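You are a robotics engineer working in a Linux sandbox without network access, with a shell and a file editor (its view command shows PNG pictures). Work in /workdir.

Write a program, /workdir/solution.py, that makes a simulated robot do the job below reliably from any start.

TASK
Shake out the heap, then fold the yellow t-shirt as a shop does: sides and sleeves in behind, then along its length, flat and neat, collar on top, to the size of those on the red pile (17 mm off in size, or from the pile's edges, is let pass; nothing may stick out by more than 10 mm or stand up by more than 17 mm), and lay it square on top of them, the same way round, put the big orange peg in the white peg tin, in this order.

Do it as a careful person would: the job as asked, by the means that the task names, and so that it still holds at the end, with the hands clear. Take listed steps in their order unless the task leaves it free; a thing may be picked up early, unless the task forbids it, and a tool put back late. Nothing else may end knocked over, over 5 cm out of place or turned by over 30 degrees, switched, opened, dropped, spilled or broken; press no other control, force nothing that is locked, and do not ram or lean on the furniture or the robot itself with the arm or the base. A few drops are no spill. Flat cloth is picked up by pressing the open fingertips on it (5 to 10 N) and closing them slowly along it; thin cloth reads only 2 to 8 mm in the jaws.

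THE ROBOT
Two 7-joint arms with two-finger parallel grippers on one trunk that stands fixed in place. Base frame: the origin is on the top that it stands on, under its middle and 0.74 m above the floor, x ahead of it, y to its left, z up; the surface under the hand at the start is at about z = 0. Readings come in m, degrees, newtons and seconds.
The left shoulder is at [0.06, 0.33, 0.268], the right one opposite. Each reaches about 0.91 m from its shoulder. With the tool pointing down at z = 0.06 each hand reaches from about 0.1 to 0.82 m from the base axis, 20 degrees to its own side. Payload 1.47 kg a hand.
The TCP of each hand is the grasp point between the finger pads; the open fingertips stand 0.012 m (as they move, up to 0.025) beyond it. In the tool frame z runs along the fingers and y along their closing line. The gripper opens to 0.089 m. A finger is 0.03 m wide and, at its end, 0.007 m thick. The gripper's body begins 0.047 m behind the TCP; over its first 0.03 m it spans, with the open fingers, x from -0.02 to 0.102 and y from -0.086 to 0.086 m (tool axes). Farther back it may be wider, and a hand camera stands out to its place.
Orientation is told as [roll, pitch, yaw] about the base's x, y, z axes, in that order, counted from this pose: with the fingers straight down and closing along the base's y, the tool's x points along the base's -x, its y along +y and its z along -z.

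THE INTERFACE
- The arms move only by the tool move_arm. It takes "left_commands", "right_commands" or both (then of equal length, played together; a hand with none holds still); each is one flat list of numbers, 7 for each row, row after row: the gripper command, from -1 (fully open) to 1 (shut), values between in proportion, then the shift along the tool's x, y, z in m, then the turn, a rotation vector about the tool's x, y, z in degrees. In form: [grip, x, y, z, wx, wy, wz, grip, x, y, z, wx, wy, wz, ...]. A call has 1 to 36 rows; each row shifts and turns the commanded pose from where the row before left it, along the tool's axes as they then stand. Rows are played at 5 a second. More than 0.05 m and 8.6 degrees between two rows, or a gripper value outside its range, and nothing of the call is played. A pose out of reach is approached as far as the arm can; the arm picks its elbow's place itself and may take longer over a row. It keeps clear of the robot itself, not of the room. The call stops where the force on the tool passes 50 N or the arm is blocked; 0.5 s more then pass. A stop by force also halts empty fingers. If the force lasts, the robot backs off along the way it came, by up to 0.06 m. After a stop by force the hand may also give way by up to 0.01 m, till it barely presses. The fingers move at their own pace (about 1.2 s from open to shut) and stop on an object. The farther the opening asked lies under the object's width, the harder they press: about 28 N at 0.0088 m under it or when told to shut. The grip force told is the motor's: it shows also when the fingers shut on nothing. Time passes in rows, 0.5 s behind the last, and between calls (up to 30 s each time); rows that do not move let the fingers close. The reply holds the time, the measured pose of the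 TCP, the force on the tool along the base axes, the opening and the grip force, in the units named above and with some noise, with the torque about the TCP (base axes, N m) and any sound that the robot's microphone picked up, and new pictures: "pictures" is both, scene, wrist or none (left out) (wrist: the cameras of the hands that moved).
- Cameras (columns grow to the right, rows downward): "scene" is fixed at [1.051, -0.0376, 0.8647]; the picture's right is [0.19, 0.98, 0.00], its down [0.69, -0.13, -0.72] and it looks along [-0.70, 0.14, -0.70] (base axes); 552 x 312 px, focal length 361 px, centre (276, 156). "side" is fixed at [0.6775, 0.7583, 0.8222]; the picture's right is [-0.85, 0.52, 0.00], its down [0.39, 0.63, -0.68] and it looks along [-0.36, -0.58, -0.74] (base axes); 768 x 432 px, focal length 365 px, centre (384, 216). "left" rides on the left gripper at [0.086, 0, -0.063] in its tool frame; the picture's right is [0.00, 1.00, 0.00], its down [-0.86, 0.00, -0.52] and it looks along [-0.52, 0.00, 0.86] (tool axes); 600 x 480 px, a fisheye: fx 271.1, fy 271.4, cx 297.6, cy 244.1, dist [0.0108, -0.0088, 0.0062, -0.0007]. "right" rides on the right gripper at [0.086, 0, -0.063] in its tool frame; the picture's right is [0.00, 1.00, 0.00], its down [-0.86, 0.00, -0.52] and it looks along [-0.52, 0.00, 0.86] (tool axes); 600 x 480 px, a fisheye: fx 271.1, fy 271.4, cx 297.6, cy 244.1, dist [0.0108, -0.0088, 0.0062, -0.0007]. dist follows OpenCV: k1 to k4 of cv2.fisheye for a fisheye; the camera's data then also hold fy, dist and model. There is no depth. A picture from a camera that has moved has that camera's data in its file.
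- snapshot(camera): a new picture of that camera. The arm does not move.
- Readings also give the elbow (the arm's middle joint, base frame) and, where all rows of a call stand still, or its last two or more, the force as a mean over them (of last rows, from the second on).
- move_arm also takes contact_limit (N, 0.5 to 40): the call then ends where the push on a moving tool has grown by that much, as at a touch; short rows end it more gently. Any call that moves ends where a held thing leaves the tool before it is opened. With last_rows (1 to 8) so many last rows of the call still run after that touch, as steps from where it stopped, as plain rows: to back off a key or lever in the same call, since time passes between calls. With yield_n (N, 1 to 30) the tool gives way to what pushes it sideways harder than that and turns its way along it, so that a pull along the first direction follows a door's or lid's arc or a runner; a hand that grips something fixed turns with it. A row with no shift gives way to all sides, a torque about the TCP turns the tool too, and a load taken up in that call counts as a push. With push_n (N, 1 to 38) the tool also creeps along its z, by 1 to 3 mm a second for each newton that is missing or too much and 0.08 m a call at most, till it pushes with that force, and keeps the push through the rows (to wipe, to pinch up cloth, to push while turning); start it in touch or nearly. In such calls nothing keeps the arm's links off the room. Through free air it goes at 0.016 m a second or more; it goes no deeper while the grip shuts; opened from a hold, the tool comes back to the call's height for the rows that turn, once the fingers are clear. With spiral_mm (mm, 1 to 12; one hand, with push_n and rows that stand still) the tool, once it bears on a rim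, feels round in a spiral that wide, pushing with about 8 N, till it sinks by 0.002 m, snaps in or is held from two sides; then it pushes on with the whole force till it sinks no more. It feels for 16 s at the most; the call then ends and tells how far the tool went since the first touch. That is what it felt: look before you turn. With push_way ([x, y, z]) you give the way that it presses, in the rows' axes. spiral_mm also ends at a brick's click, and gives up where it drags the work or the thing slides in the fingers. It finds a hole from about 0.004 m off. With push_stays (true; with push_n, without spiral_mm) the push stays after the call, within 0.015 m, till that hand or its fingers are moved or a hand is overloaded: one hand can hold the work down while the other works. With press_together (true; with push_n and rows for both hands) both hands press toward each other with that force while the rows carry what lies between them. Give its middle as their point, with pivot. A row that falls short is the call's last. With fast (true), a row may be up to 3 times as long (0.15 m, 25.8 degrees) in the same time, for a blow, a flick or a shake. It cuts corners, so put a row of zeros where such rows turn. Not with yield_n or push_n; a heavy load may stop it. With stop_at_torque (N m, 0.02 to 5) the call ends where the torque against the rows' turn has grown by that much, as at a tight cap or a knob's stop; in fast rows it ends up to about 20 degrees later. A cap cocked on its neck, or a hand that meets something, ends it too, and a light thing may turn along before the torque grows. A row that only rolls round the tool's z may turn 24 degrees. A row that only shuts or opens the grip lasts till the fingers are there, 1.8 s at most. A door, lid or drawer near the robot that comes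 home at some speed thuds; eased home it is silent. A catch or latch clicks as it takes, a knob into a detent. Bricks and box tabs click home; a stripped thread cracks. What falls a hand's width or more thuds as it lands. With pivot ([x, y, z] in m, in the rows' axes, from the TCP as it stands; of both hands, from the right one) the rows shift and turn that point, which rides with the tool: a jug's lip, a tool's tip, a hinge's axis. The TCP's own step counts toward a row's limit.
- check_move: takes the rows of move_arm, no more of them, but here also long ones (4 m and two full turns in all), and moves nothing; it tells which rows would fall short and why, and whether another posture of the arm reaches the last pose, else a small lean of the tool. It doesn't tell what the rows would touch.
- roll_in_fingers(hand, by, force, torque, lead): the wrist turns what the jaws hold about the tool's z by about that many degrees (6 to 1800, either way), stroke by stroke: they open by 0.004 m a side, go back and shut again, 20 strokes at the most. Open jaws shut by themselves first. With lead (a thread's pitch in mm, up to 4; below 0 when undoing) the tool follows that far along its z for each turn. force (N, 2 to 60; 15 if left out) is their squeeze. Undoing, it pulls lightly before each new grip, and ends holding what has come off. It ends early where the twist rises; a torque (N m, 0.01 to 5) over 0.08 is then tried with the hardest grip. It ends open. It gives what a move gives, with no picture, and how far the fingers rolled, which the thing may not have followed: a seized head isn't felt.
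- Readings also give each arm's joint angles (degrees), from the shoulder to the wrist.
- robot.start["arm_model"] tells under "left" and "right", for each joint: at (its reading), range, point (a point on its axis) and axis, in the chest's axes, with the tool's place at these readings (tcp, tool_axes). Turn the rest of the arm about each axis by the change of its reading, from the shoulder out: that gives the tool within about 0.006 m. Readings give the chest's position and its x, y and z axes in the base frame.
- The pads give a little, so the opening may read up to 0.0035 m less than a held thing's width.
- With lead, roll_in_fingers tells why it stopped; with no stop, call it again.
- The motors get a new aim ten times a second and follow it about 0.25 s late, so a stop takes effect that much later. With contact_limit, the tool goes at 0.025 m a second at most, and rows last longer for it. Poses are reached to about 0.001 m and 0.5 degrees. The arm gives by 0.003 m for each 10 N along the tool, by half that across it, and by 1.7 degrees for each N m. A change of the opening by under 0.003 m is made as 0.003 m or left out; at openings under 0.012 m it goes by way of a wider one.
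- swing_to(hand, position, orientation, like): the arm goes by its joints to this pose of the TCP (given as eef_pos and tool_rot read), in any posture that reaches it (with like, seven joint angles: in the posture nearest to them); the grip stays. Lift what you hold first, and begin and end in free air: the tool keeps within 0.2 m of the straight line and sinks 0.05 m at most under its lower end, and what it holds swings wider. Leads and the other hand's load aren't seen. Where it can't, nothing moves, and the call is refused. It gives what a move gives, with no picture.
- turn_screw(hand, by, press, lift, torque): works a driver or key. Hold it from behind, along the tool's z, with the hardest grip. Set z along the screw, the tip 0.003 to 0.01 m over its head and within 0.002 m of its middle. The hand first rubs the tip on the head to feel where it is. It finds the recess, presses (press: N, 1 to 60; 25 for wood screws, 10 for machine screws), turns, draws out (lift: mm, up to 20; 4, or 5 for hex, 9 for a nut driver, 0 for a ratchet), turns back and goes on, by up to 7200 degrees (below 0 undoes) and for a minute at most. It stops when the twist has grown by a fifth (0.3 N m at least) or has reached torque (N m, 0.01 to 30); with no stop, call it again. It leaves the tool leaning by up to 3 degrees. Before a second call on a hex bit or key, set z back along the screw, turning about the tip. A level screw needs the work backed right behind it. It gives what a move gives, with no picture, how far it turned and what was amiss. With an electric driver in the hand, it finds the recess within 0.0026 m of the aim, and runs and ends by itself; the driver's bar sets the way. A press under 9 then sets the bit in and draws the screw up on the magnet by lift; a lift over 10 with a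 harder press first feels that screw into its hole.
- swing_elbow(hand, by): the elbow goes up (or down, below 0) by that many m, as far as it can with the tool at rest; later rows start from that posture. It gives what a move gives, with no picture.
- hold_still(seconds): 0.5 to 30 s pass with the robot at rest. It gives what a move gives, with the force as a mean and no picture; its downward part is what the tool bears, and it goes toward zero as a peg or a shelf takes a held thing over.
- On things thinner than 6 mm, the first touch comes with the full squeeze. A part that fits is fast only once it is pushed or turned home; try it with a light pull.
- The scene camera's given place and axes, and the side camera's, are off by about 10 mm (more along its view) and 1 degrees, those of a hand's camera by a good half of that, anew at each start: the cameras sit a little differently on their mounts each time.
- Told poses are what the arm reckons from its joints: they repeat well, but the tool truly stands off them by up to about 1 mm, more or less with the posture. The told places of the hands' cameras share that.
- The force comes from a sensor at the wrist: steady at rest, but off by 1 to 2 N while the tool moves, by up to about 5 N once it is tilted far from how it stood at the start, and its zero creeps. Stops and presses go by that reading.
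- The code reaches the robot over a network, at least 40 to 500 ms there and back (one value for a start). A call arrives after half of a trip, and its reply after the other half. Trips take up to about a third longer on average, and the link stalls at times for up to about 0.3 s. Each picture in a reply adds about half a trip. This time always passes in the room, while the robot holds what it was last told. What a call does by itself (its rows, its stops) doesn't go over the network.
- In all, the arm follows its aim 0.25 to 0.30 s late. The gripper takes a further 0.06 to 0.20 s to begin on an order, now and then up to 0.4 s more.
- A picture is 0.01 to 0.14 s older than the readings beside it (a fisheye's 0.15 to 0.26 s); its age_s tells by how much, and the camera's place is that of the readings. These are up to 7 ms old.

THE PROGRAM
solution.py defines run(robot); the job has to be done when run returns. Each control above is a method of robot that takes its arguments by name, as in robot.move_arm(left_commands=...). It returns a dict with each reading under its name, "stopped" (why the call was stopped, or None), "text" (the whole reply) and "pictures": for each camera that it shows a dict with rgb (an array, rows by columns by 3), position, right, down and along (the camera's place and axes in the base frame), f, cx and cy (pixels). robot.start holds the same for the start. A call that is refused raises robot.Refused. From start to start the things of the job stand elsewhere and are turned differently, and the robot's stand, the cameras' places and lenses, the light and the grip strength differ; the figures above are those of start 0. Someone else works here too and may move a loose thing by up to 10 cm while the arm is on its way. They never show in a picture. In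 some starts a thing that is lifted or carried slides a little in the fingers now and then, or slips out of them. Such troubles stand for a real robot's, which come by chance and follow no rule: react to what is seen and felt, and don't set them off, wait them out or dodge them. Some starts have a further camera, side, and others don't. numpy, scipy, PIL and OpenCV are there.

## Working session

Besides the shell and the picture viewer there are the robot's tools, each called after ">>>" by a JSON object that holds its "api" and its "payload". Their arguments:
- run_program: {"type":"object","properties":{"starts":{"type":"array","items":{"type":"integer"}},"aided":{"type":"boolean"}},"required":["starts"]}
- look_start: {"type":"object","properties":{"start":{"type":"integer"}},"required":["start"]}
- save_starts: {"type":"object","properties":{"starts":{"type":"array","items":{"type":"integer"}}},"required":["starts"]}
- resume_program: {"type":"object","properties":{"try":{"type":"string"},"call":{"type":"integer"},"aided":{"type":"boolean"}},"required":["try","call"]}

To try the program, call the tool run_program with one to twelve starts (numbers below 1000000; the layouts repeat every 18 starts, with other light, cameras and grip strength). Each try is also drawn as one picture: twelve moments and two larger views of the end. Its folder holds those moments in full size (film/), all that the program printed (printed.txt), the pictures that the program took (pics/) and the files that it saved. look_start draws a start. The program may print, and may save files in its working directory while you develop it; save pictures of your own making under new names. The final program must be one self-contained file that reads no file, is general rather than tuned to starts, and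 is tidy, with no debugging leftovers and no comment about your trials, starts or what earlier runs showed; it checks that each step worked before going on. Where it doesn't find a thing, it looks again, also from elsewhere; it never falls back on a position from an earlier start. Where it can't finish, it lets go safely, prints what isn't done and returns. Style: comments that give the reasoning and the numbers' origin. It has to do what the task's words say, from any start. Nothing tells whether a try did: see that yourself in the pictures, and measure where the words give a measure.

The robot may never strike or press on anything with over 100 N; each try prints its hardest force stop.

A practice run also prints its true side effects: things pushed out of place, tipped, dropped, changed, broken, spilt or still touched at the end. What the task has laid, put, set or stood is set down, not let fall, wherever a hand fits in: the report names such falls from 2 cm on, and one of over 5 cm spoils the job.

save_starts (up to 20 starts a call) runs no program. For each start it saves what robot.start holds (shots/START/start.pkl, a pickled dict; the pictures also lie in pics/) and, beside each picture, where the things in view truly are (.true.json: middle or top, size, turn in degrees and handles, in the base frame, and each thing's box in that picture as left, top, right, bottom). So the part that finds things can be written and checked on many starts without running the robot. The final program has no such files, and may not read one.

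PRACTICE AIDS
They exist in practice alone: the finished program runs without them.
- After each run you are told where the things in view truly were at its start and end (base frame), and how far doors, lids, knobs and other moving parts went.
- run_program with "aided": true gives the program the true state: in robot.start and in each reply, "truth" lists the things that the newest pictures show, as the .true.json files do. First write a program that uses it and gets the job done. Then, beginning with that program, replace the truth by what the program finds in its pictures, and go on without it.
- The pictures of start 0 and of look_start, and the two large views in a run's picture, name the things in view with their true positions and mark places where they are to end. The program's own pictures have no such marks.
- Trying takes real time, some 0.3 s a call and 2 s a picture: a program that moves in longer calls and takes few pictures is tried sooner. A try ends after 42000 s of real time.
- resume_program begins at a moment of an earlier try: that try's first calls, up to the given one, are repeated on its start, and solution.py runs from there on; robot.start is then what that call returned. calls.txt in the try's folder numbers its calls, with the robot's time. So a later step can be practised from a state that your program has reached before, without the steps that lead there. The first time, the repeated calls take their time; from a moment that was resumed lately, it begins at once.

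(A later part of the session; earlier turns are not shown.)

```bash
cd /workdir; cat src/p3_job.py
```

```text
# ---------------------------------------------------------------------------------------------------------
# The job.
# ---------------------------------------------------------------------------------------------------------

LEFTWARD = np.array([0.0, 1.0, 0.0])
PAIR = column(SIDES) * LEFTWARD  # from a point midway between the hands to the left one and to the right one
FOLD_LEAN = 30
END_LEAN = 15
SLEEVES = "one"
SLEEVE_DRAG = 0.10
HEM_PINCH = 0.045
COLLAR_PINCH = (0.064, 0.03)
CARRY = ("left",)
CARRY_INSIDE = 0.028
CARRY_LEAN = 0
ROUNDS = 16


class Job:
    def __init__(self, robot):
        self.arms = Arms(robot)
        self.mount = {hand: np.zeros(6) for hand in BOTH}
        self.table = None
        self.lane = 0.0  # the y of the free strip of table on which the shirt is worked
        self.roomy_side = 1
        self.last_seen = {}

    # ----- looking -----

    def look(self, move):
        """Plays a move and takes a picture with each of its hands; two still rows let the pictures catch up."""
        pictures = move.wait(2).play(pictures="wrist", rows_a_call=30)["pictures"]
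        return [View(pictures.get(hand) or self.arms.call("snapshot", camera=hand)["pictures"][hand],
                     self.arms.opening(hand), self.mount[hand]) for hand in move.hands]

    def survey(self):
        """Turns both cameras round above the table, to calibrate them and to see where things are."""
        # Yaw, lean toward the camera's side, and place of the left hand; the right one mirrors it.
        tour = ((140, 10, (0.36, 0.28, 0.275)), (90, 20, (0.36, 0.29, 0.275)), (0, 20, (0.33, 0.28, 0.275)),
                (-80, 10, (0.36, 0.28, 0.215)), (45, 15, (0.41, 0.20, 0.18)))
        views = []
        for yaw, lean, place in tour:
            places, yaws = np.array(place) * [[1, 1, 1], [1, -1, 1]], SIDES * yaw
            if not views:
                for k in (1, 0):
                    self.arms.swing(BOTH[k], places[k], yaws[k], lean * heading(yaws[k]))
            views.append(self.look(self.arms.move(*BOTH).to(places, yaws, lean * heading(yaws), OPEN)))
        self.take_stock(views)

    def take_stock(self, pairs):
        views = []
        for hand, own in zip(BOTH, zip(*pairs)):
            self.mount[hand] = camera_mount(own, [0.38, 0.22 * SIDE[hand]])
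            views += [View(view.picture, view.opening, self.mount[hand]) for view in own]
        self.table = Table(views)
        grid = Grid([0.4, 0.0], np.array([0.4, 0.9]), 0.002)
        for name, colour, z in (("shirt", yellow, 0.02), ("pile", red, PILE_TOP)):
            for outline in self.table.patches(views, grid, z, colour, 0.008, share=0.6)[:1]:
                self.last_seen[name] = outline.centre
        peg, tin = find_peg(views, grid, self.table), find_tin(views, grid, self.table)
        others = [o.points for o in self.table.patches(views, grid, 0.02, neither_shirt_nor_table, 0.002, 0.7, -0.01)]
        if peg is not None:
            self.last_seen["peg"] = peg[0]
            others.append(peg[0] + 0.02 * PAIR)
        if tin is not None:
            self.last_seen["tin"] = tin
            others.append(tin + TIN_RADIUS * PAIR)
        # The shirt needs 0.24 m to either side. Both hands reach best in the middle, so the lane keeps near it.
        taken = np.concatenate(others + [self.table.corners])
        taken = taken[(taken[:, 0] > 0.15)][:, 1]
        lanes = np.arange(-0.2, 0.2, 0.005)
        room = np.abs(taken - lanes[:, None]).min(axis=1)
        self.lane = lanes[np.argmax(np.minimum(room, 0.245) - 0.1 * np.abs(lanes))]
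        self.roomy_side = -np.sign(min(taken - self.lane, key=abs))

    def alone(self, hand):
        """A move for one hand, after the other has gone out of the way."""
        other = BOTH[hand == "left"]
        side = SIDE[other]
        aside = np.array([0.36, side * max(side * self.lane + 0.33, 0.3), 0.26])
        move = self.arms.move(other)
        if np.linalg.norm(move.tip - aside) > 0.03:
            move.to(aside, 90 * side, 0 * UP, OPEN).play()
        return self.arms.move(hand)

    def views_of(self, spot):
        """Two views from above a spot: by both hands over the lane, else one after the other by the nearer hand."""
        spot = np.array([np.clip(spot[0], 0.24, self.table.far_edge - 0.17), spot[1], 0.26])
        if abs(spot[1] - self.lane) < 0.13 and not self.holding():
            views = self.look(self.arms.move(*BOTH).to(spot + 0.11 * PAIR, 90 * SIDES, 0 * UP, OPEN))
        else:
            hand = (self.holding() or [BOTH[int(spot[1] < self.lane)]])[0]
            gap = None if self.holding() else OPEN
            outward = SIDE[hand] * LEFTWARD
            move = self.alone(hand)
            # The camera looks 31 degrees inward from the fingers, so this lean has it look nearly straight down.
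            views = (self.look(move.to(spot - 0.02 * outward, 90 * SIDE[hand], 22 * outward, gap))
                     + self.look(move.to(spot - 0.09 * outward + [0.03, 0, -0.04], lean=30 * outward)))
        for hand in BOTH:
            self.arms.raise_elbow(hand)
        return views

    def search(self, name, find):
        """Finds a thing where it was last seen, or else anywhere on the table, and measures it from right above.

        `find` takes the views and a map round their spot, and gives the thing's place and its measures, or None.
        """
        sweep = [np.array([x, y, 0.0]) for y in (0.5, 0.25, 0.0, -0.25, -0.5) for x in (0.3, 0.5)]
        for spot in [self.last_seen.get(name, sweep[4])] + sweep:
            for _ in range(3):
                found = find(self.views_of(spot), Grid(spot, np.array([0.36, 0.42]), 0.0015))
                if found is None:
                    break
                self.last_seen[name] = found[0]
                if np.linalg.norm(flat(found[0] - spot)) < 0.13:
                    return found[1]
                spot = found[0]
        raise Setback(f"the {name} is not in sight")

    def find_patch(self, name, colour, z):
        def find(views, grid):
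            found = self.table.patches(views, grid, z, colour, 0.008, beyond=-0.004 if colour is yellow else 0.01)
            return (found[0].centre, found[0]) if found else None
        return self.search(name, find)

    def find_shirt(self, z=0.004):
        return self.find_patch("shirt", yellow, z)

    # ----- handling -----

    def yaw_for(self, hand, place, closing, liked):
        """A yaw at which the fingers close about along `closing`, with the camera short of the table's far edge."""
        exact = wrap(azimuth(closing) + 90, 180) + np.array([-180, 0, 180])
        yaws = within_turn(hand, place, exact)
        too_far = (place[0] + 0.12 * heading(yaws)[:, 0] > self.table.far_edge) & (abs(place[1] - self.lane) > 0.24)
        return yaws[np.argmin(np.abs(yaws - exact) + 0.1 * np.abs(yaws - liked) + 100 * too_far)]

    def take(self, move, edges, inward, liked, rows_a_call=ROWS_A_CALL, **options):
        """Pinches the edges, lifts them a little and makes sure that they came along."""
        edges, inward = np.broadcast_arrays(np.atleast_2d(edges), inward)
        yaws = [self.yaw_for(*one) for one in zip(move.hands, edges, inward, np.resize(liked, len(edges)))]
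        move.pinch(edges, inward, yaws, **options).by(UP * 0.006).play(rows_a_call=rows_a_call)
        return move.check_hold()

    def holding(self):
        gap = self.arms.gap
        return [hand for hand in BOTH if gap[hand] < 0.02 and self.arms.opening(hand) > 1.3 * gap[hand] + 0.001]

    def let_go(self):
        """Sets down in the lane what is held, opens and lifts the hands."""
        if self.holding():
            move = self.arms.move(*self.holding())
            if move.tip[:, 2].max() > 0.04:
                shift = flat(np.array([0.38, self.lane, 0]) - move.tip.mean(axis=0))
                move.by(shift + UP * max(0, 0.15 - move.tip[:, 2].min())).to(flat(move.tip) + UP * 0.06).play()
                move.to(flat(move.tip) + UP * 0.003).play(contact_limit=4)
        move = self.arms.move(*BOTH)
        move.to(gap=np.maximum(move.poses[0][:, 6], 0.035))
        move.to(flat(move.tip) + UP * np.maximum(move.tip[:, 2:], 0.18)).play()

    # ----- shaking out -----

    def pull_taut(self, move, x, z, most):
        """Lifts what both hands hold and parts them till it pulls; returns half of the span that just holds it."""
        half = np.linalg.norm(move.tip[0] - move.tip[1]) / 2
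        middle = np.array([x, self.lane, z])
        if half < most - 0.012:
            move.to(middle + (half - 0.003) * PAIR).play()
            move.to(middle + most * PAIR, step=0.005).play(contact_limit=2)
            # The stop comes a quarter of a second late, which is 6 mm for each hand.
            half = np.linalg.norm(move.check_hold().tip[0] - move.tip[1]) / 2 - 0.006
        move.to(middle + half * PAIR)
        return half

    def shake(self, outline, way):
        """Lifts the shirt by one corner, shakes it, and lays it across the lane with its lowest part at the left."""
        corner, inward = outline.farthest_corner(way)
        move = self.take(self.alone("left"), corner, inward, 0, rows_a_call=7, inside=0.035, above=0.15)
        start = self.lane + 0.2
        move.by([-0.03, 0, 0.24]).to([0.42, self.lane + 0.08, 0.53], 0).play(rows_a_call=5)
        for _ in range(2):
            move.by([0, -0.04, -0.07], step=0.09).wait().by([0, 0.04, 0.07], step=0.09).wait().play(fast=True)
        move.check_hold().to([0.41, start, 0.52]).wait(2).to([0.41, start - 0.03, 0.42])
        move.to([0.40, start - 0.25, 0.195]).to([0.39, start - 0.41, 0.012])
        move.release(-LEFTWARD).play(rows_a_call=8)
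        self.last_seen["shirt"] = np.array([0.4, self.lane, 0])

    def lay_by_ends(self, outline, left, right):
        """Stretches the shirt between two corners and drags it onto the table, so the rest trails behind them."""
        ends = [outline.farthest_corner(heading(angle)) for angle in (left, right)]
        move = self.take(self.arms.move(*BOTH), *map(np.array, zip(*ends)), 0, inside=0.03)
        move.by(UP * 0.03).to(flat(move.tip) + UP * 0.15, 0)
        half = self.pull_taut(move, 0.48, 0.34, 0.23)
        far = min(0.64, self.table.far_edge + 0.01)
        # The lowest edge hangs 0.31 m down. It has to land while it travels, or it rolls under.
        for x, z in ((far, 0.335), (far - 0.07, 0.28), (0.33, 0.07), (0.27, 0.025)):
            move.to(np.array([x, self.lane, z]) + half * PAIR)
        move.wait().release(PAIR).play()
        self.last_seen["shirt"] = np.array([0.4, self.lane, 0])

    def lay_by_hem(self, corners, inward):
        """Hangs the shirt by its hem, so that the collar falls open, and lays it down with the collar nearest."""
        edges = corners - 0.018 * column(SIDES) * unit(corners[0] - corners[1])
        move = self.take(self.arms.move(*BOTH), edges, inward, 90 * SIDES)
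        hang = SHIRT_LENGTH - 0.02
        collar = min(0.625, self.table.far_edge - 0.012) - SHIRT_LENGTH
        half = np.linalg.norm(edges[0] - edges[1]) / 2
        move.to(np.array([0.40, self.lane, 0.19]) + half * PAIR, 90 * SIDES)
        half = self.pull_taut(move, 0.28, hang + 0.04, HEM_WIDTH / 2 - 0.005)
        # Touching down 3 cm too near has the whole shirt dragged by that much, which draws it smooth.
        move.to(np.array([collar - 0.035, self.lane, hang + 0.04]) + half * PAIR).wait(2)
        for x, z in ((collar - 0.025, hang), (collar + hang - 0.075, 0.04)):
            move.to(np.array([x, self.lane, z]) + half * PAIR)
        move.to(np.array([collar + hang, self.lane, 0.006]) + half * PAIR, step=0.03)
        move.wait().release(heading(0)).play()
        self.last_seen["shirt"] = np.array([collar + 0.2, self.lane, 0])

    def spread(self):
        """Shakes the shirt out till it lies flat on its front, collar nearest; returns its frame and outline."""
        by_hem = shakes = 0
        lays = 2
        for _ in range(ROUNDS):
            try:
                outline = self.find_shirt()
                hem = lays and find_hem(outline)
                shirt = hem and find_flat_shirt(outline, hem)
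                if shirt and by_hem:
                    return shirt, outline
                if hem and by_hem < 3:
                    by_hem += 1
                    self.lay_by_hem(*hem)
                elif lays == 0:
                    lays = 1
                    self.lay_by_ends(outline, 75 if shakes % 2 else 105, -90)
                elif lays == 1 and np.ptp(outline.points[:, 0]) > 0.21:
                    # It lies spread between a sleeve and the hem; the other sleeve is the far corner at the left.
                    lays = 2
                    self.lay_by_ends(outline, 40, -110)
                else:
                    self.shake(outline, heading(-110 if abs(outline.centre[1] - self.lane) < 0.2 else -72))
                    by_hem, lays, shakes = 0, 0, shakes + 1
            except Setback as setback:
                print(f"Trying again, since {setback}.")
                self.let_go()
        raise Setback("the shirt would not lie flat")

    def find_flat(self):
        outline = self.find_shirt()
        hem = find_hem(outline)
        shirt = hem and find_flat_shirt(outline, hem)
        if not shirt:
            raise Setback("the shirt no longer lies flat")
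        return shirt, outline

    def sleeve(self, shirt, outline, side):
        u, v = shirt.measures(outline.points)
        return outline.points[np.argmax(np.where((v > 0.09) & (v < 0.17), side * u - 0.2 * v, -1))]

    def seam(self, shirt, outline, side, at):
        u, v = shirt.measures(outline.points)
        return shirt.place(side * np.max(side * u[np.abs(v - at) < 0.008]), at)

    def take_side(self, shirt, outline, side, at):
        """The hand of that side takes the sleeve; the other one reaches past it to the side seam."""
        edges = np.array([self.sleeve(shirt, outline, side), self.seam(shirt, outline, side, at)])[::side]
        ready = edges + UP * 0.14
        ready[int(side > 0), 1] = self.lane - side * 0.08
        return self.take(self.arms.move(*BOTH).to(ready, 0, 0 * UP), edges, -side * shirt.across, 0, thickness=0.0025)

    def free_sleeves(self, shirt, outline):
        """Drags the shirt to one side and back: the sleeve that trails rolls out from under itself."""
        for side in (int(self.roomy_side), -int(self.roomy_side)):
            outward = side * LEFTWARD
            if SLEEVES == "two":
                move = self.take_side(shirt, outline, side, 0.35)
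            else:
                move = self.take(self.alone(BOTH[side < 0]), self.sleeve(shirt, outline, side), -outward, 0,
                                 thickness=0.0025)
            move.by(outward * SLEEVE_DRAG + UP * 0.004, step=0.02).release(outward).play()
            self.last_seen["shirt"] = outline.centre + outward * SLEEVE_DRAG * 0.8
            shirt, outline = self.find_flat()
        return shirt, outline

    # ----- folding -----

    def fold_side(self, shirt, outline, side, line):
        """Folds one side and its sleeve onto the back, so that the fold's outer edge comes to lie at u = line."""
        u, v = shirt.measures(outline.points)
        move = self.take_side(shirt, outline, side, np.max(v[np.abs(side * u - 0.12) < 0.01]) - HEM_PINCH)
        # The bend takes up 8 mm more cloth than a sharp crease would.
        u, v = shirt.measures(move.tip)
        line = line - side * 0.03 * (v - 0.11)
        move.fold_over(shirt.place(2 * line + side * 0.008 - u, v) + UP * 0.012, FOLD_LEAN)
        move.release(-side * shirt.across).play()

    def fold_sides(self, shirt, outline, width):
        self.fold_side(shirt, outline, 1, width / 2)
        outline = self.find_shirt(0.006)
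        u, v = shirt.measures(outline.points)
        first = np.median(u[(u > 0) & (v > 0.06) & (v < 0.2)])
        self.fold_side(shirt, outline, -1, first - width)
        outline = self.find_shirt(0.006)
        u, v = shirt.measures(outline.points)
        body = (v > 0.06) & (v < 0.34)
        slope, middle = np.mean([np.polyfit(v[body & (side * u > 0)], u[body & (side * u > 0)], 1) for side in SIDES], axis=0)
        return Frame(shirt.place(middle, v.min()), shirt.down + slope * shirt.across), outline

    def take_shoulders(self, strip, outline):
        u, v = strip.measures(outline.points)
        across = COLLAR_PINCH[0] * SIDES
        edges = strip.place(across, np.array([np.min(v[np.abs(u - a) < 0.005]) for a in across]))
        return self.take(self.arms.move(*BOTH), edges, strip.down, 90 * SIDES, inside=COLLAR_PINCH[1], thickness=0.004)

    def fold_length(self, strip, outline, length):
        """Folds the collar end over onto the hem end, which turns the collar's face up."""
        move = self.take_shoulders(strip, outline)
        u, v = strip.measures(move.tip)
        move.fold_over(strip.place(u, 2 * length + 0.025 - v) + UP * 0.016, END_LEAN)
        move.release(strip.down, 0.035).play()
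        self.last_seen["shirt"] = strip.place(0, 1.5 * length)
        return Packet(self.find_shirt(0.012), -strip.down)

    # ----- stacking -----

    def find_pile(self):
        return Packet(self.find_patch("pile", red, PILE_TOP - 0.005))

    def stack(self, packet, pile):
        """Hangs the packet by its fold and lays it on the pile, collar first."""
        move = self.arms.move(*BOTH) if len(CARRY) == 2 else self.alone("left")
        across = -0.064 * SIDES if len(CARRY) == 2 else np.zeros(1)
        edges = packet.frame.place(across, np.full(len(across), packet.length))
        self.take(move, edges, -packet.frame.down, 90 * SIDES, inside=CARRY_INSIDE, thickness=0.008)
        u, v = packet.frame.measures(move.tip)
        hang, start = v.mean(), flat(move.tip)
        for back, z in ((0.03, 0.06), (0.13, hang - 0.02), (0.14, hang + PILE_TOP + 0.04)):
            move.to(start - packet.frame.down * back + UP * z, lean=0 * UP)
        collar = pile.frame.place(u, 0 * u + (pile.length - packet.length) / 2) + UP * PILE_TOP
        down = pile.frame.down
        yaws = move.yaw + wrap(azimuth(down) - azimuth(packet.frame.down))
        yaws = [within_turn(*one) for one in zip(move.hands, collar + down * hang, yaws)]
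        move.to(collar - down * 0.025 + UP * (hang + 0.04), yaws)
        move.wait(2).play()
        move.check_hold().to(collar - down * 0.02 + UP * hang).to(collar + down * (hang - 0.07) + UP * 0.05, lean=-down * CARRY_LEAN / 2, step=0.03)
        move.to(collar + down * hang + UP * 0.014, lean=-down * CARRY_LEAN, step=0.02)
        move.wait().release(down, 0.035).play()
        self.last_seen["shirt"] = pile.centre
        return Packet(self.find_shirt(PILE_TOP + 0.012), down)

    def pat(self, packet, floor):
        move = self.alone("left")
        for v in (0.04, 0.11, 0.18):
            spot = packet.frame.place(0, v) + UP * floor
            move.to(spot + UP * 0.07, self.yaw_for("left", spot, packet.frame.down, 90), 0 * UP, 0.03).to(spot + UP * 0.035).play()
            move.to(spot + UP * 0.004).play(contact_limit=3)
            move.by(UP * 0.05)
        return Packet(self.find_shirt(floor + 0.012), packet.frame.down)

    def double_back(self, strip, outline, pile, length):
        move = self.take_shoulders(strip, outline)
        u, v = strip.measures(move.tip)
        hang, start, upper = SHIRT_LENGTH - v.mean(), flat(move.tip), length - v.mean()
        for back, z in ((0.03, 0.06), (0.28, hang - 0.06), (0.30, hang + PILE_TOP + 0.04)):
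            move.to(start + strip.down * back + UP * z, lean=0 * UP)
        down, lower = pile.frame.down, hang - upper - 0.02
        fold = pile.frame.place(-u, 0 * u + (pile.length + length) / 2) + UP * PILE_TOP
        yaws = move.yaw + wrap(azimuth(-down) - azimuth(strip.down))
        yaws = [within_turn(*one) for one in zip(move.hands, fold, yaws)]
        move.to(fold - down * (lower + 0.005) + UP * (hang + 0.04), yaws)
        move.wait(2).play()
        move.check_hold().to(fold - down * lower + UP * hang).to(fold + down * 0.005 + UP * (upper + 0.01), step=0.03).play()
        move.to(fold - down * upper * 0.45 + UP * upper * 0.6, step=0.03).to(fold - down * (upper - 0.04) + UP * 0.05, step=0.03)
        move.to(fold - down * upper + UP * 0.016, lean=down * END_LEAN, step=0.02).release(-down, 0.035).play()
        self.last_seen["shirt"] = pile.centre
        return Packet(self.find_shirt(PILE_TOP + 0.012), down)

    # ----- the peg -----

    def find_peg(self):
        def find(views, grid):
            peg = find_peg(views, grid, self.table)
            return peg and (peg[0], peg)
        return self.search("peg", find)

    def find_tin(self):
        def find(views, grid):
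            tin = find_tin(views, grid, self.table)
            return None if tin is None else (tin, tin)
        return self.search("tin", find)

    def take_peg(self):
        """Takes the peg across its middle, after a last look from close by."""
        peg, axis = self.find_peg()
        hand = BOTH[int(peg[1] < self.lane)]
        move = self.alone(hand)
        yaw = self.yaw_for(hand, peg, np.cross(axis, UP), 0)
        found = find_peg(self.look(move.to(peg + UP * 0.11, yaw, 0 * UP, 0.045)), Grid(peg, 0.2, 0.001), self.table)
        if found is None:
            raise Setback("the peg is no longer there")
        peg, axis = found
        yaw = self.yaw_for(hand, peg, np.cross(axis, UP), yaw)
        move.to(peg + UP * 0.11, yaw).to(peg + UP * 0.035).play()
        if move.to(peg + UP * 0.003).play(contact_limit=4)["stopped"] and move.tip[0, 2] > 0.008:
            raise Setback("a finger came down on something")
        move.to(gap=0.008).wait().by(UP * 0.12).play()
        if not self.holding():
            raise Setback("the peg is not in the hand")

    def put_peg_away(self):
        self.take_peg()
        for _ in range(3):
            tin = self.find_tin()
            if not self.holding():
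                raise Setback("the peg slipped out")
            # With the camera toward the empty lane, the gripper's body is clear of the things round the tin.
            move = self.arms.move(*self.holding())
            move.to(tin + UP * 0.15, -90 * np.sign(tin[1] - self.lane), 0 * UP).to(tin + UP * 0.075).play()
            move.to(tin + UP * 0.004).play(contact_limit=4)
            if move.tip[0, 2] < 0.02:
                break
            move.by(UP * 0.1).play()
        else:
            raise Setback("the peg does not go into the tin")
        move.to(gap=0.026).wait().by(UP * 0.15).play()
        views, grid = self.views_of(tin), Grid(tin, 0.15, 0.0015)
        tin = find_tin(views, grid, self.table)
        if tin is None or not any(np.linalg.norm(patch.centre - tin) < 0.025 for patch in
                                  self.table.patches(views, grid, PEG_HEIGHT, orange, 0.0002, share=0.4)):
            raise Setback("the peg is not in the tin")


def run(robot):
    job = Job(robot)
    job.survey()
    job.put_peg_away()
```

```bash
cd /workdir; cat src/dev.py; cat exp/e017.py; cat exp/e018.py; cat tools/kv.py; cat tools/hm.py; cat tools/build.sh
```

```text
# ===== development only =====
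import sys, os, re, time, contextlib, traceback, pickle
np.set_printoptions(precision=3, suppress=True, linewidth=220)
_m = re.search(r'start(\d+)', os.getcwd()); START = int(_m.group(1)) if _m else -1
SCENE = set()
_call = Arms.call; _N = [0]; _TRUTH = {}; _K = [0]
def call(self, control, **k):
    t = time.time(); c = self.reading.get('clock', 0); _N[0] += 1
    names = [f.name for f in traceback.extract_stack() if f.name not in ('call', 'play', 'look', '<module>', 'run', 'main', 'w')]; who = names[-2:]
    if k.get('pictures') == 'none' and set(names) & SCENE: k['pictures'] = 'both'
    L = _call(self, control, **k); R = self.reading
    print('#%d %s %s t=%.1f (+%.1f) real %.0f' % (_N[0], control[:5], '/'.join(who), R['clock'], R['clock'] - c, time.time() - t), L['stopped'] or '')
    for h in BOTH:
        if h + '_commands' in k or k.get('hand') == h:
            p = self.pose(h); print('     ', h[0], p[:3], 'yaw %.0f lean' % p[3], p[4:6].round(), 'F', R[h + '_ft_force'], 'o', R[h + '_opening'], 'q', np.round(R[h + '_joint angles']).astype(int).tolist())
    for l in L['text'].split('\n'):
        if not re.match(r'(clock|left_|right_|chest|(left|right) joints allow)', l) and l.strip(): print('      >', l[:300])
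    T = L.get('truth', []) if k.get('pictures', 'none') != 'none' else []
    if isinstance(T, dict): T = T.get('things', T)
    for t in T:
        if t['name'] == 'yellow t-shirt': print('      Y corners', t['corners'], 'own', t['own_corners'], 'neck', t['neck'], 'top', t['top_z'], 'open', t['lies_open']); break
    return L
Arms.call = call
def keep(tag, views, grid, z, outline=None):
    _K[0] += 1
    pickle.dump(dict(tag=tag, n=_N[0], z=z, views=[(dict(v.picture, rgb=cv2.imencode('.jpg', v.picture['rgb'], [1, 96])[1]), v.opening, v.at, v.axes) for v in views],
                     centre=grid.corner - grid.cell * np.array(grid.shape) / 2, outline=None if outline is None else outline.points), open('k%02d_%s.pkl' % (_K[0], tag), 'wb'))
_patches = Table.patches
def patches(self, views, grid, z, colour, *a, **k):
    r = _patches(self, views, grid, z, colour, *a, **k)
    if len(views) <= 4:
        who = [f.name for f in traceback.extract_stack() if f.name in dir(Job) and f.name not in ('search', 'find_patch', 'find_shirt')]
        keep(who[-1] if who else 'x', views, grid, z, r[0] if r else None); print('   KEEP', _K[0], who[-1:], r and (r[0].centre[:2], round(r[0].area, 4)))
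    return r
Table.patches = patches
_pk = Packet.__init__
def pk(self, *a, **k):
    _pk(self, *a, **k); print('   PACKET', self.centre[:2], 'collar az %.1f  %.3f x %.3f out %.3f' % (azimuth(-self.frame.down), self.width, self.length, self.sticks_out))
Packet.__init__ = pk
_ts = Job.take_stock
def ts(self, pairs):
    _ts(self, pairs); print('   STOCK lane %.3f xe %.3f' % (self.lane, self.table.far_edge), self.last_seen); pickle.dump((self.table.corners, self.mount, self.lane), open('stock.pkl', 'wb'))
Job.take_stock = ts
main = run
def run(robot):
    t0 = time.time()
    with open('log.txt', 'w', buffering=1) as f, contextlib.redirect_stdout(f):
        try: main(robot)
        except Exception: traceback.print_exc(file=f); print(traceback.format_exc()[-200:], file=sys.stderr)
    print('real', int(time.time() - t0), 'calls', _N[0])
SCENE = {'fold_side', 'fold_length', 'stack', 'double_back', 'pat'}
L_, R_ = ('left',), BOTH
#     sleeves drag  hem   fold end  carry inside lean
V = {0: ('one', .08, .045, 30, 15, L_, .028, 0), 1: ('one', .10, .045, 30, 30, L_, .04, 0), 3: ('two', .08, .045, 30, 15, L_, .028, 30),
     4: (None, 0, .045, 30, 15, L_, .028, 0), 7: ('one', .07, .045, 30, 30, L_, .02, 30), 17: (None, 0, .03, 30, 0, L_, .04, 30),
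     2: ('one', .09, .03, 30, 15, L_, .028, 15), 13: ('two', .08, .045, 30, 30, L_, .028, 0),
     5: ('one', .08, .045, 30, 15, R_, .028, 0), 9: ('two', .10, .045, 15, 15, R_, .028, 30), 15: (None, 0, .045, 30, 15, R_, .035, 15),
     16: ('one', .08, .045, 30, 15, 'back', 0, 0)}
SLEEVES, SLEEVE_DRAG, HEM_PINCH, FOLD_LEAN, END_LEAN, CARRY, CARRY_INSIDE, CARRY_LEAN = V[START % 18]; ROUNDS = 7
def say(tag, p): print('%s %.3f x %.3f out %.3f' % (tag, p.width, p.length, p.sticks_out), file=sys.stderr)
def loose_flat(j, sh):
    o = j.find_shirt(); hem = find_hem(o); s = hem and find_flat_shirt(o, hem)
    if not s:
        print('not flat', file=sys.stderr); u, v = sh.measures(o.points); body = (v > 0.25) & (v < 0.36)
        mid = (np.median(u[body & (u > u.mean())]) + np.median(u[body & (u < u.mean())])) / 2
        s = o.fit(SHOULDERS, Frame(sh.place(mid, v.min()), sh.down))[0]
    return s, o
def rest(j, sh, o, pile):
    if SLEEVES:
        last = [sh]
        def ff():
            s, o = loose_flat(j, last[0]); last[0] = s; return s, o
        j.find_flat = ff; sh, o = j.free_sleeves(sh, o)
    strip, o = j.fold_sides(sh, o, pile.width + 0.01)
    if CARRY == 'back': p = j.double_back(strip, o, pile, pile.length + 0.01)
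    else:
        p = j.fold_length(strip, o, pile.length + 0.01); say('folded', p); p = j.stack(p, pile)
    say('stacked', p); print(np.round(pile.frame.measures(p.frame.origin), 3), file=sys.stderr)
    p = j.pat(p, PILE_TOP); say('patted', p)
def main(robot):
    j = Job(robot); j.survey(); pile = j.find_pile()
    try:
        sh, o = j.spread(); print('FLAT', sh.origin, azimuth(sh.down)); rest(j, sh, o, pile)
    except Setback as e:
        print('SETBACK', e, file=sys.stderr); traceback.print_exc(file=sys.stdout); j.let_go()
    j.put_peg_away(); print('peg ok', file=sys.stderr)
def main(robot):
    j = Job(robot); a = j.arms
    for k in (1, 0): a.swing(BOTH[k], np.array([0.36, 0.28 * SIDES[k], 0.275]), 90 * SIDES[k], 0 * UP)
    def probe(hand, x, y, yaw, gap=0.04):
        m = a.move(hand); p = np.array([x, y, -tip_rise(gap)])
        m.to(p + UP * 0.1, yaw, 0 * UP, gap).to(p + UP * 0.02).to(p + UP * 0.003).wait(2).play(); f0 = a.reading[hand + '_ft_force'][2]; out = []
        for z in np.arange(2, -9, -1):
            m.to(p + UP * z / 1000).wait(2).play(); f = a.reading[hand + '_ft_force'][2] - f0; out.append('%d:%.1f:%.1f' % (z, (m.tip[0, 2] - p[2]) * 1000, f))
            if f > 18: break
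        print(hand[0], x, y, 'r %.2f' % np.linalg.norm(flat(p - SHOULDER[hand])), ' '.join(o for o in out if abs(float(o.split(':')[2])) > 0.5), file=sys.stderr); m.by(UP * 0.15).play()
    if START == 0:
        for x, y in ((0.21, 0.13), (0.21, 0.06), (0.3, 0.06), (0.45, 0.06), (0.6, 0.0)): probe('left', x, y, 65)
    if START == 4:
        for x, y in ((0.21, -0.13), (0.21, -0.06), (0.21, 0.06), (0.45, -0.06), (0.6, 0.1)): probe('right', x, y, -65)
    if START in (1, 7, 3, 17):
        for x, lane, yaw, floor in ((0.21, 0.0, 90, 0), (0.21, 0.0, 65, 0), (0.21, 0.0, 65, -0.003), (0.17, 0.05, 65, -0.003), (0.21, 0.13, 65, -0.003), (0.21, 0.0, 90, -0.003)):
            m = a.move(*BOTH).to(np.array([0.41, lane, 0.26]) + 0.11 * PAIR, 90 * SIDES, 0 * UP, OPEN); m.play()
            for h in BOTH: a.raise_elbow(h)
            m = a.move(*BOTH); inward = heading((yaw - 90) * SIDES)
            try:
                m.pinch(np.array([x, lane, 0]) + 0.068 * PAIR, inward, yaw * SIDES, inside=0.03, thickness=0.004, floor=floor + {1: 0, 7: 0.001, 3: -0.001, 17: 0}[START])
                if START == 17:
                    P, F = m.poses, m.frames; n = len(P) - 8; m.poses, m.frames = P[:n + 1], F[:n + 1]; m.play(); out = []
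                    for i in range(n + 1, len(P)):
                        m.poses.append(P[i]); m.frames.append(F[i]); m.play(); out.append([round(a.reading[h + '_ft_force'][2]) for h in BOTH])
                    print(out, file=sys.stderr)
                else: m.play()
                print(x, lane, yaw, floor, [a.reading[h + '_ft_force'][2] for h in BOTH], [np.round(a.reading[h + '_joint angles'][:3]).tolist() for h in BOTH], file=sys.stderr)
            except Setback as e: print(x, lane, yaw, floor, str(e)[:40], file=sys.stderr)
            a.move(*BOTH).by(UP * 0.1).play()
"""kv.py out.png run_glob [tags] : maps of the kept views, one row per run"""
import sys,glob,pickle,re,os; sys.path.insert(0,'/workdir'); sys.path.insert(0,'/workdir/tools')
import numpy as np, cv2
from job import *
from montage import montage
np.set_printoptions(precision=3,suppress=True,linewidth=200)
def load(f):
    d=pickle.load(open(f,'rb')); V=[]
    for pic,o,at,axes in d['views']:
        v=View(dict(pic,rgb=cv2.imdecode(pic['rgb'],1)),o,np.zeros(6)); v.at,v.axes=at,axes; V.append(v)
    d['V']=V; return d
def table(run):
    t=Table.__new__(Table); t.corners=pickle.load(open(run+'/stock.pkl','rb'))[0]; t.far_edge=np.sort(t.corners[:,0])[2]; return t
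def fused(V,g,z):
    acc=0;w=0
    for v in V:
        rgb,seen=v.onto(g,z); d=np.linalg.norm(g.points(z)-v.at,axis=-1); ww=(seen*(0.2/d)**24+1e-20*0)[...,None]; acc=acc+rgb*ww; w=w+ww
    return np.ascontiguousarray((acc/np.maximum(w,1e-30)).astype(np.uint8)[...,::-1])
def draw(f,half=(0.24,0.29),cell=0.0018,edge=True,centre=None,view=None):
    d=load(f); c=d['centre'] if d['outline'] is None else (d['outline'].min(0)+d['outline'].max(0))/2
    g=Grid(c if centre is None else centre,np.array(half),cell); im=fused(d['V'] if view is None else d['V'][view:view+1],g,d['z'])
    if edge and d['outline'] is not None: cv2.polylines(im,[g.pixels(d['outline']).round().astype(np.int32)],True,(255,0,0),1)
    return im,g,d
def files(run,pat=''): return [f for f in sorted(glob.glob(run+'/k*.pkl')) if re.search(pat,os.path.basename(f))]
def runs(b,S=None): return sorted(glob.glob(f'/workdir/runs/{b}_start*'),key=lambda r:int(r.split('start')[1])) if S is None else [f'/workdir/runs/{b}_start{s}' for s in S]
def sheet(out,R,pat,cols=None,**k):
    rows=[[(draw(f,**k)[0],r.split('start')[1]+' '+os.path.basename(f)[1:-4]) for f in files(r,pat)] for r in R]
    if cols: it=sum(rows,[])
    else:
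        cols=max(map(len,rows)); z=np.zeros_like(max(rows,key=len)[0][0]); it=sum([r+[(z,'')]*(cols-len(r)) for r in rows],[])
    montage([i[0] for i in it],'/workdir/view/'+out,cols,1.0,[i[1] for i in it])
def outline_of(f,z=None):
    d=load(f); g=Grid(d['centre'],np.array([.36,.42]),.0015); z=z or d['z']
    seen=sum(v.onto(g,z)[1] for v in d['V'])>0
    m=agreement(d['V'],g,z,yellow)>.85
    idx=ndimage.distance_transform_edt(~seen,return_distances=False,return_indices=True); m=m[tuple(idx)]
    m&=g.points(0)[...,0]<table(os.path.dirname(f)).far_edge-.004
    return outlines(morph(morph(m,cv2.MORPH_CLOSE,2),cv2.MORPH_OPEN,2),g,.008)[0]
from kv import *
def heights(V, g, zs, win=4):
    cost=[]
    for z in zs:
        M=[]
        for v in V:
            rgb,seen=v.onto(g,z); a=np.log(rgb.astype(np.float32).sum(-1)+30); a=cv2.GaussianBlur(a,(0,0),0.7)-cv2.GaussianBlur(a,(0,0),4); M.append(a)
        b=lambda x:cv2.GaussianBlur(x,(0,0),win)
        cost.append(b(M[0]*M[1])/np.sqrt(b(M[0]**2)*b(M[1]**2)+1e-9))
    C=np.array(cost); C=ndimage.gaussian_filter(C,(0.7,2,2))
    return zs[C.argmax(0)],C.max(0)
def show(f,floor=0,half=(0.15,0.13),cell=0.0008,centre=None):
    im,g,d=draw(f,half=half,cell=cell,edge=False,centre=centre); h,q=heights(d['V'],g,floor+np.arange(-0.002,0.06,0.001))
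    c=cv2.applyColorMap(np.clip((h-floor)/0.05*255,0,255).astype(np.uint8),cv2.COLORMAP_TURBO); c[q<0.2]=0
    return im,c,h,q
if __name__=='__main__':
    ims=[]
    for f,fl in ((files(runs('017',[17])[0],'fold_length')[0],0),(files(runs('017',[17])[0],'_stack')[0],0.042),(files(runs('017',[17])[0],'_pat')[0],0.042)):
        im,c,h,q=show(f,fl,half=(0.15,0.14)); ims+=[im,c]
    for s in (2,3,9):
        f=files(runs('017',[s])[0],'fold_sides')[-1]; im,c,h,q=show(f,0,half=(0.225,0.21),cell=0.0012); ims+=[im,c]
    montage(ims,'/workdir/view/a.png',4,1.0,['']*len(ims))
#!/bin/sh
# build.sh [dev suffix]: job.py from the parts; solution.py = job.py (+ dev suffix)
cd /workdir; cat src/p1_motion.py src/p2_vision.py src/p3_job.py > job.py
if [ -n "$1" ]; then cat job.py src/dev.py $1 > solution.py; fi
```

```bash
cd /workdir; ls exp runs | head -100; cat tools/mock4.py
```

```text
exp:
dry.py
e005.py
e011.py
e013.py
e014.py
e015.py
e016.py
e017.py
e018.py
reach.py

runs:
002_start1
003_start0
004_start13
004_start5
004_start7
004_start9
005_start0
005_start1
005_start13
005_start15
005_start2
005_start3
005_start4
005_start5
005_start6
005_start7
005_start8
005_start9
007_start0
008_start1
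009_start0
010_start3
011_start0
011_start1
011_start18
011_start19
011_start21
011_start22
011_start26
011_start3
011_start36
011_start4
011_start40
011_start8
012_start10
012_start11
012_start12
012_start14
012_start17
012_start2
012_start5
012_start6
013_start0
013_start1
013_start14
013_start15
013_start16
013_start2
013_start3
013_start4
013_start5
013_start7
013_start8
013_start9
014_start0
014_start1
014_start14
014_start15
014_start16
014_start2
014_start3
014_start4
014_start5
014_start7
014_start8
014_start9
015_start0
015_start1
015_start10
015_start13
015_start16
015_start3
016_start17
016_start24
016_start3
016_start6
017_start0
017_start1
017_start13
017_start15
017_start16
017_start17
017_start2
017_start3
017_start4
017_start5
017_start7
"""kinematic mock of the mirrored pipeline for an exp file"""
import sys,io,contextlib,types,traceback; sys.path.insert(0,'/workdir/tools'); sys.path.insert(0,'/workdir')
from mock import *
Mock.hold_still=lambda s,seconds:s.out(1); Mock.swing_elbow=lambda s,hand,by:s.out(2)
for n in map(int,sys.argv[2:]):
    G_={'START':n}; exec(open('/workdir/job.py').read()+'\nimport sys,traceback\n'+open('/workdir/exp/dry.py').read().split('def attempt')[0].replace('.385','.42')+open(sys.argv[1]).read(),G_); J=types.SimpleNamespace(**G_)
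    T=lay(n%18); heap=np.array(T['yellow t-shirt']['centre']); peg=np.array(T['big orange peg']['centre']); P=T['folded red t-shirt']
    m=Mock(n); j=J.Job(m)
    for k,h in enumerate(J.BOTH): j.arms.swing(h,np.array([0.36,0.28*J.SIDES[k],0.275]),140*J.SIDES[k],10*J.heading(140*J.SIDES[k]))
    j.table=types.SimpleNamespace(far_edge=round((heap[0]+0.12-0.03)/0.05)*0.05+0.03); j.lane=np.clip(0,peg[1]+0.265,P['centre'][1]-0.36)
    J.Job.look=lambda j,m:(m.wait(2).play(),[])[1]
    def find_pile(j):
        j.views_of(np.array(P['centre'])); d=-J.heading(P['yaw']+90); return J.Packet(J.poly(J.Frame(np.array(P['centre'])-d*0.11,d),J.PACK))
    J.Job.find_pile=find_pile; pile=j.find_pile()
    sh=J.Frame([min(0.625,j.table.far_edge-0.012)-0.42,j.lane,0],J.heading(0)); k=[0]
    def find_shirt(z=0):
        c=j.last_seen.get('shirt',np.array([0.4,j.lane,0])); j.views_of(c); who=sys._getframe(1).f_code.co_name
        if who in('loose_flat','find_flat'): return J.poly(J.Frame([sh.origin[0],c[1],0],sh.down),J.FULL)
        if who=='fold_sides' and not k[0]:
            k[0]=1; o=J.poly(J.Frame([sh.origin[0],c[1],0],sh.down),J.FULL); o.points[:,1]=np.minimum(o.points[:,1],c[1]+0.093); return o
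        if who=='fold_sides': return J.poly(J.Frame([sh.origin[0],c[1],0],sh.down),J.STRIP)
        d=-sh.down if who=='fold_length' else pile.frame.down; return J.poly(J.Frame(c-d*0.11,d),J.PACK)
    j.find_shirt=find_shirt; j.views_of(sh.place(0,0.2)); print('==',n,'lane %.2f'%j.lane,file=sys.stderr)
    with contextlib.redirect_stdout(io.StringIO()):
        j.shake(J.poly(J.Frame(heap-[0.05,0,0],J.heading(0)),[(0,0),(.08,0),(.08,.1)]),J.heading(-72)); j.views_of(sh.place(0,0.2))
        j.lay_by_ends(J.poly(J.Frame([0.4,j.lane-0.22,0],J.heading(90)),[(0,0),(.05,0),(.05,.44)]),105,-90); j.views_of(sh.place(0,0.2))
        j.lay_by_hem(np.array([[0.58,j.lane+.16,0],[0.58,j.lane-.16,0]]),J.heading(180)); j.views_of(sh.place(0,0.2))
        J.rest(j,sh,J.poly(sh,J.FULL),pile)
    print('   clock',round(m.st['clock']),'calls',m.n,file=sys.stderr)
```

```bash
cd /workdir; sed -n 1,60p tools/mock.py; python3 - <<'E'
import sys; sys.path.insert(0,'tools')
from mock import lay
import numpy as np
for n in range(18):
    T=lay(n); print(n, ' | '.join('%s (%.2f,%.2f)'%(k[:14],*v['centre'][:2]) for k,v in T.items()))
E
```

```text
"""kinematic mock: checks row limits and rough reach"""
import sys,pickle,json,os,numpy as np
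sys.path.insert(0,'/workdir'); sys.path.insert(0,'/workdir/tools')
from base import *; from layouts import lay
class Mock:
    class Refused(Exception): pass
    def __init__(s,n,hook=None):
        s.start=pickle.load(open(f'/workdir/shots/{n%18}/start.pkl','rb')); s.T=lay(n%18); s.hook=hook
        s.T.setdefault('teal swim shorts',{'name':'teal swim shorts','centre':[0.595,-0.5,0]})
        s.st={k:v for k,v in s.start.items() if k!='arm_model'}; s.start['truth']=s.truth(); s.n=0; s.j={}
        s.kin={h:Kin(s.start['arm_model'][h],np.array(s.start['chest position'])) for h in HANDS}
        s.q={h:np.radians(s.start[h+'_joint angles']) for h in HANDS}
    def truth(s): return [t for k,t in s.T.items() if not k.endswith('_low')]
    def out(s,dt):
        s.n+=1
        if s.hook: s.hook(s)
        s.st['clock']+=dt; return {**s.st,'text':'','stopped':None,'truth':s.truth()}
    def swing_to(s,hand,position,orientation,like):
        s.st[hand+'_eef_pos']=position; s.st[hand+'_tool_rot']=orientation; s.q[hand]=np.radians(like); s.j[hand]=like[6]; assert abs(like[6]-wrist_turn(hand,position,rpy(*orientation)))<30,(like,wrist_turn(hand,position,rpy(*orientation))); return s.out(5)
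    def move_arm(s,left_commands=None,right_commands=None,fast=False,**k):
        for h,c in (('left',left_commands),('right',right_commands)):
            if c is None: continue
            c=np.array(c).reshape(-1,7); assert 1<=len(c)<=36
            p=np.array(s.st[h+'_eef_pos'],float); R=rpy(*s.st[h+'_tool_rot']); worst=0
            for r in c:
                m=3 if fast else 1
                assert np.linalg.norm(r[1:4])<=0.05*m+1e-9 and np.linalg.norm(r[4:])<=8.6*m+1e-9 and abs(r[0])<=1,r
                p=p+R@r[1:4]; R=R@Rot.from_rotvec(r[4:],degrees=True).as_matrix()
                e=stretch(h,p,R); j=wrist_turn(h,p,R); s.j[h]+=(j-s.j[h]+180)%360-180
                bad=max(e-0.643,0.105-e,(abs(s.j[h])-170)/1000)
                if bad>worst: worst=bad; wp=p,round(e,3),round(s.j[h])
            if worst: print('MOCK call',s.n+1,h,*wp,file=sys.stderr)
            s.st[h+'_eef_pos']=p.round(4).tolist(); s.st[h+'_tool_rot']=to_rpy(R).round(2).tolist(); s.st[h+'_joint angles']=np.degrees(s.q[h]).tolist()
        return s.out(len(left_commands or right_commands)/7*0.2+1)Traceback (most recent call last):
  File "<stdin>", line 5, in <module>
  File "<stdin>", line 5, in <genexpr>
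KeyError: 'centre'
```

```bash
cd /workdir; python3 - <<'E'
import sys; sys.path.insert(0,'tools')
from mock import lay
import numpy as np
for n in range(18):
    T=lay(n); print(n, ' | '.join('%s (%.2f,%.2f)'%(k[:9],*v['centre'][:2]) for k,v in T.items() if 'centre' in v and 'towel' not in k and not k.endswith('_low')))
print(json.dumps(lay(0))[:2500]) if (json:=__import__('json')) else 0
E
```

```text
0 yellow t- (0.57,0.54) | big orang (0.24,-0.28) | folded re (0.24,0.53) | white peg (0.38,-0.40) | teal swim (0.55,-0.37)
1 yellow t- (0.58,0.58) | big orang (0.30,-0.25) | folded re (0.33,0.52) | white peg (0.37,-0.38) | teal swim (0.59,-0.37)
2 yellow t- (0.52,0.47) | big orang (0.21,-0.23) | folded re (0.21,0.55) | white peg (0.32,-0.35) | teal swim (0.49,-0.37)
3 yellow t- (0.62,0.59) | big orang (0.30,-0.21) | folded re (0.34,0.57) | white peg (0.40,-0.33) | teal swim (0.59,-0.32)
4 yellow t- (0.59,0.46) | big orang (0.31,-0.28) | white peg (0.42,-0.35) | folded re (0.30,0.53) | teal swim (0.59,-0.37)
5 yellow t- (0.60,0.32) | big orang (0.31,-0.44) | folded re (0.32,0.40)
6 yellow t- (0.58,0.57) | big orang (0.31,-0.16) | white peg (0.39,-0.27) | teal swim (0.59,-0.27) | folded re (0.36,0.66)
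7 yellow t- (0.56,0.56) | big orang (0.26,-0.23) | folded re (0.29,0.52) | white peg (0.33,-0.36)
8 yellow t- (0.58,0.42) | big orang (0.31,-0.38) | folded re (0.35,0.33) | white peg (0.40,-0.56)
9 yellow t- (0.60,0.41) | big orang (0.30,-0.41) | folded re (0.29,0.40) | white peg (0.37,-0.54) | teal swim (0.59,-0.52)
10 yellow t- (0.44,0.66) | big orang (0.15,-0.18) | folded re (0.17,0.65) | teal swim (0.45,-0.27) | white peg (0.27,-0.28)
11 yellow t- (0.58,0.32) | big orang (0.30,-0.51) | folded re (0.34,0.26) | white peg (0.37,-0.63)
12 yellow t- (0.56,0.18) | big orang (0.26,-0.54) | white peg (0.30,-0.67) | folded re (0.30,0.20)
13 yellow t- (0.54,0.17) | big orang (0.25,-0.56) | white peg (0.29,-0.68) | folded re (0.29,0.22)
14 yellow t- (0.53,0.56) | big orang (0.20,-0.18) | folded re (0.24,0.60) | teal swim (0.49,-0.32) | white peg (0.30,-0.32)
15 yellow t- (0.62,0.44) | big orang (0.29,-0.41) | folded re (0.29,0.38) | white peg (0.34,-0.51)
16 yellow t- (0.60,0.32) | big orang (0.30,-0.53) | folded re (0.32,0.30) | white peg (0.43,-0.63)
17 yellow t- (0.56,0.66) | big orang (0.26,-0.14) | teal swim (0.55,-0.27) | folded re (0.29,0.62) | white peg (0.32,-0.30)
{"yellow t-shirt": {"name": "yellow t-shirt", "centre": [0.572, 0.541, 0.032], "corners": [[0.634, 0.43, 0.008], [0.676, 0.51, 0.002], [0.489, 0.631, 0.004], [0.466, 0.579, 0.004]], "top_z": 0.111, "own_corners": [[0.494, 0.527, 0.001], [0.565, 0.544, 0.001], [0.633, 0.45, 0.001], [0.508, 0.611, 0.001]], "lies_open": 0.2, "neck": [0.658, 0.529, 0.005], "box": [323, 352, 436, 432]}, "big orange peg": {"name": "big orange peg", "centre": [0.241, -0.28, 0.008], "size": [0.068, 0.018, 0.016], "yaw": 5.0, "tilt": 0, "foot_top_z": [0.0, 0.016], "box": [331, 137, 349, 149]}, "white peg tin_top": {"name": "white peg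 tin", "top": [0.376, -0.403, 0.004], "size": [0.058, 0.058], "yaw": 172.0}, "folded red t-shirt": {"name": "folded red t-shirt", "centre": [0.24, 0.526, 0.031], "size": [0.189, 0.229, 0.021], "yaw": -110.0, "tilt": 0, "foot_top_z": [0.021, 0.042], "box": [443, 269, 551, 350]}, "folded red t-shirt_low": {"name": "folded red t-shirt", "centre": [0.236, 0.533, 0.01], "size": [0.189, 0.229, 0.021], "yaw": -112.0, "tilt": 0, "foot_top_z": [0.0, 0.021], "box": [445, 301, 552, 354]}, "white peg tin": {"name": "white peg tin", "centre": [0.376, -0.403, 0.03], "size": [0.09, 0.09, 0.06], "yaw": -98.0, "tilt": 0, "foot_top_z": [0.0, 0.06], "box": [277, 120, 305, 148]}, "teal swim shorts": {"name": "teal swim shorts", "centre": [0.545, -0.371, 0.031], "corners": [[0.602, -0.463, 0.008], [0.656, -0.381, 0.008], [0.534, -0.257, 0.022], [0.444, -0.409, 0.006]], "top_z": 0.106, "own_corners": [[0.502, -0.339, 0.001], [0.531, -0.451, 0.001], [0.578, -0.413, 0.004], [0.599, -0.378, 0.001]], "lies_open": 0.24, "neck": [0.655, -0.394, 0.02], "box": [217, 134, 281, 177]}}
```

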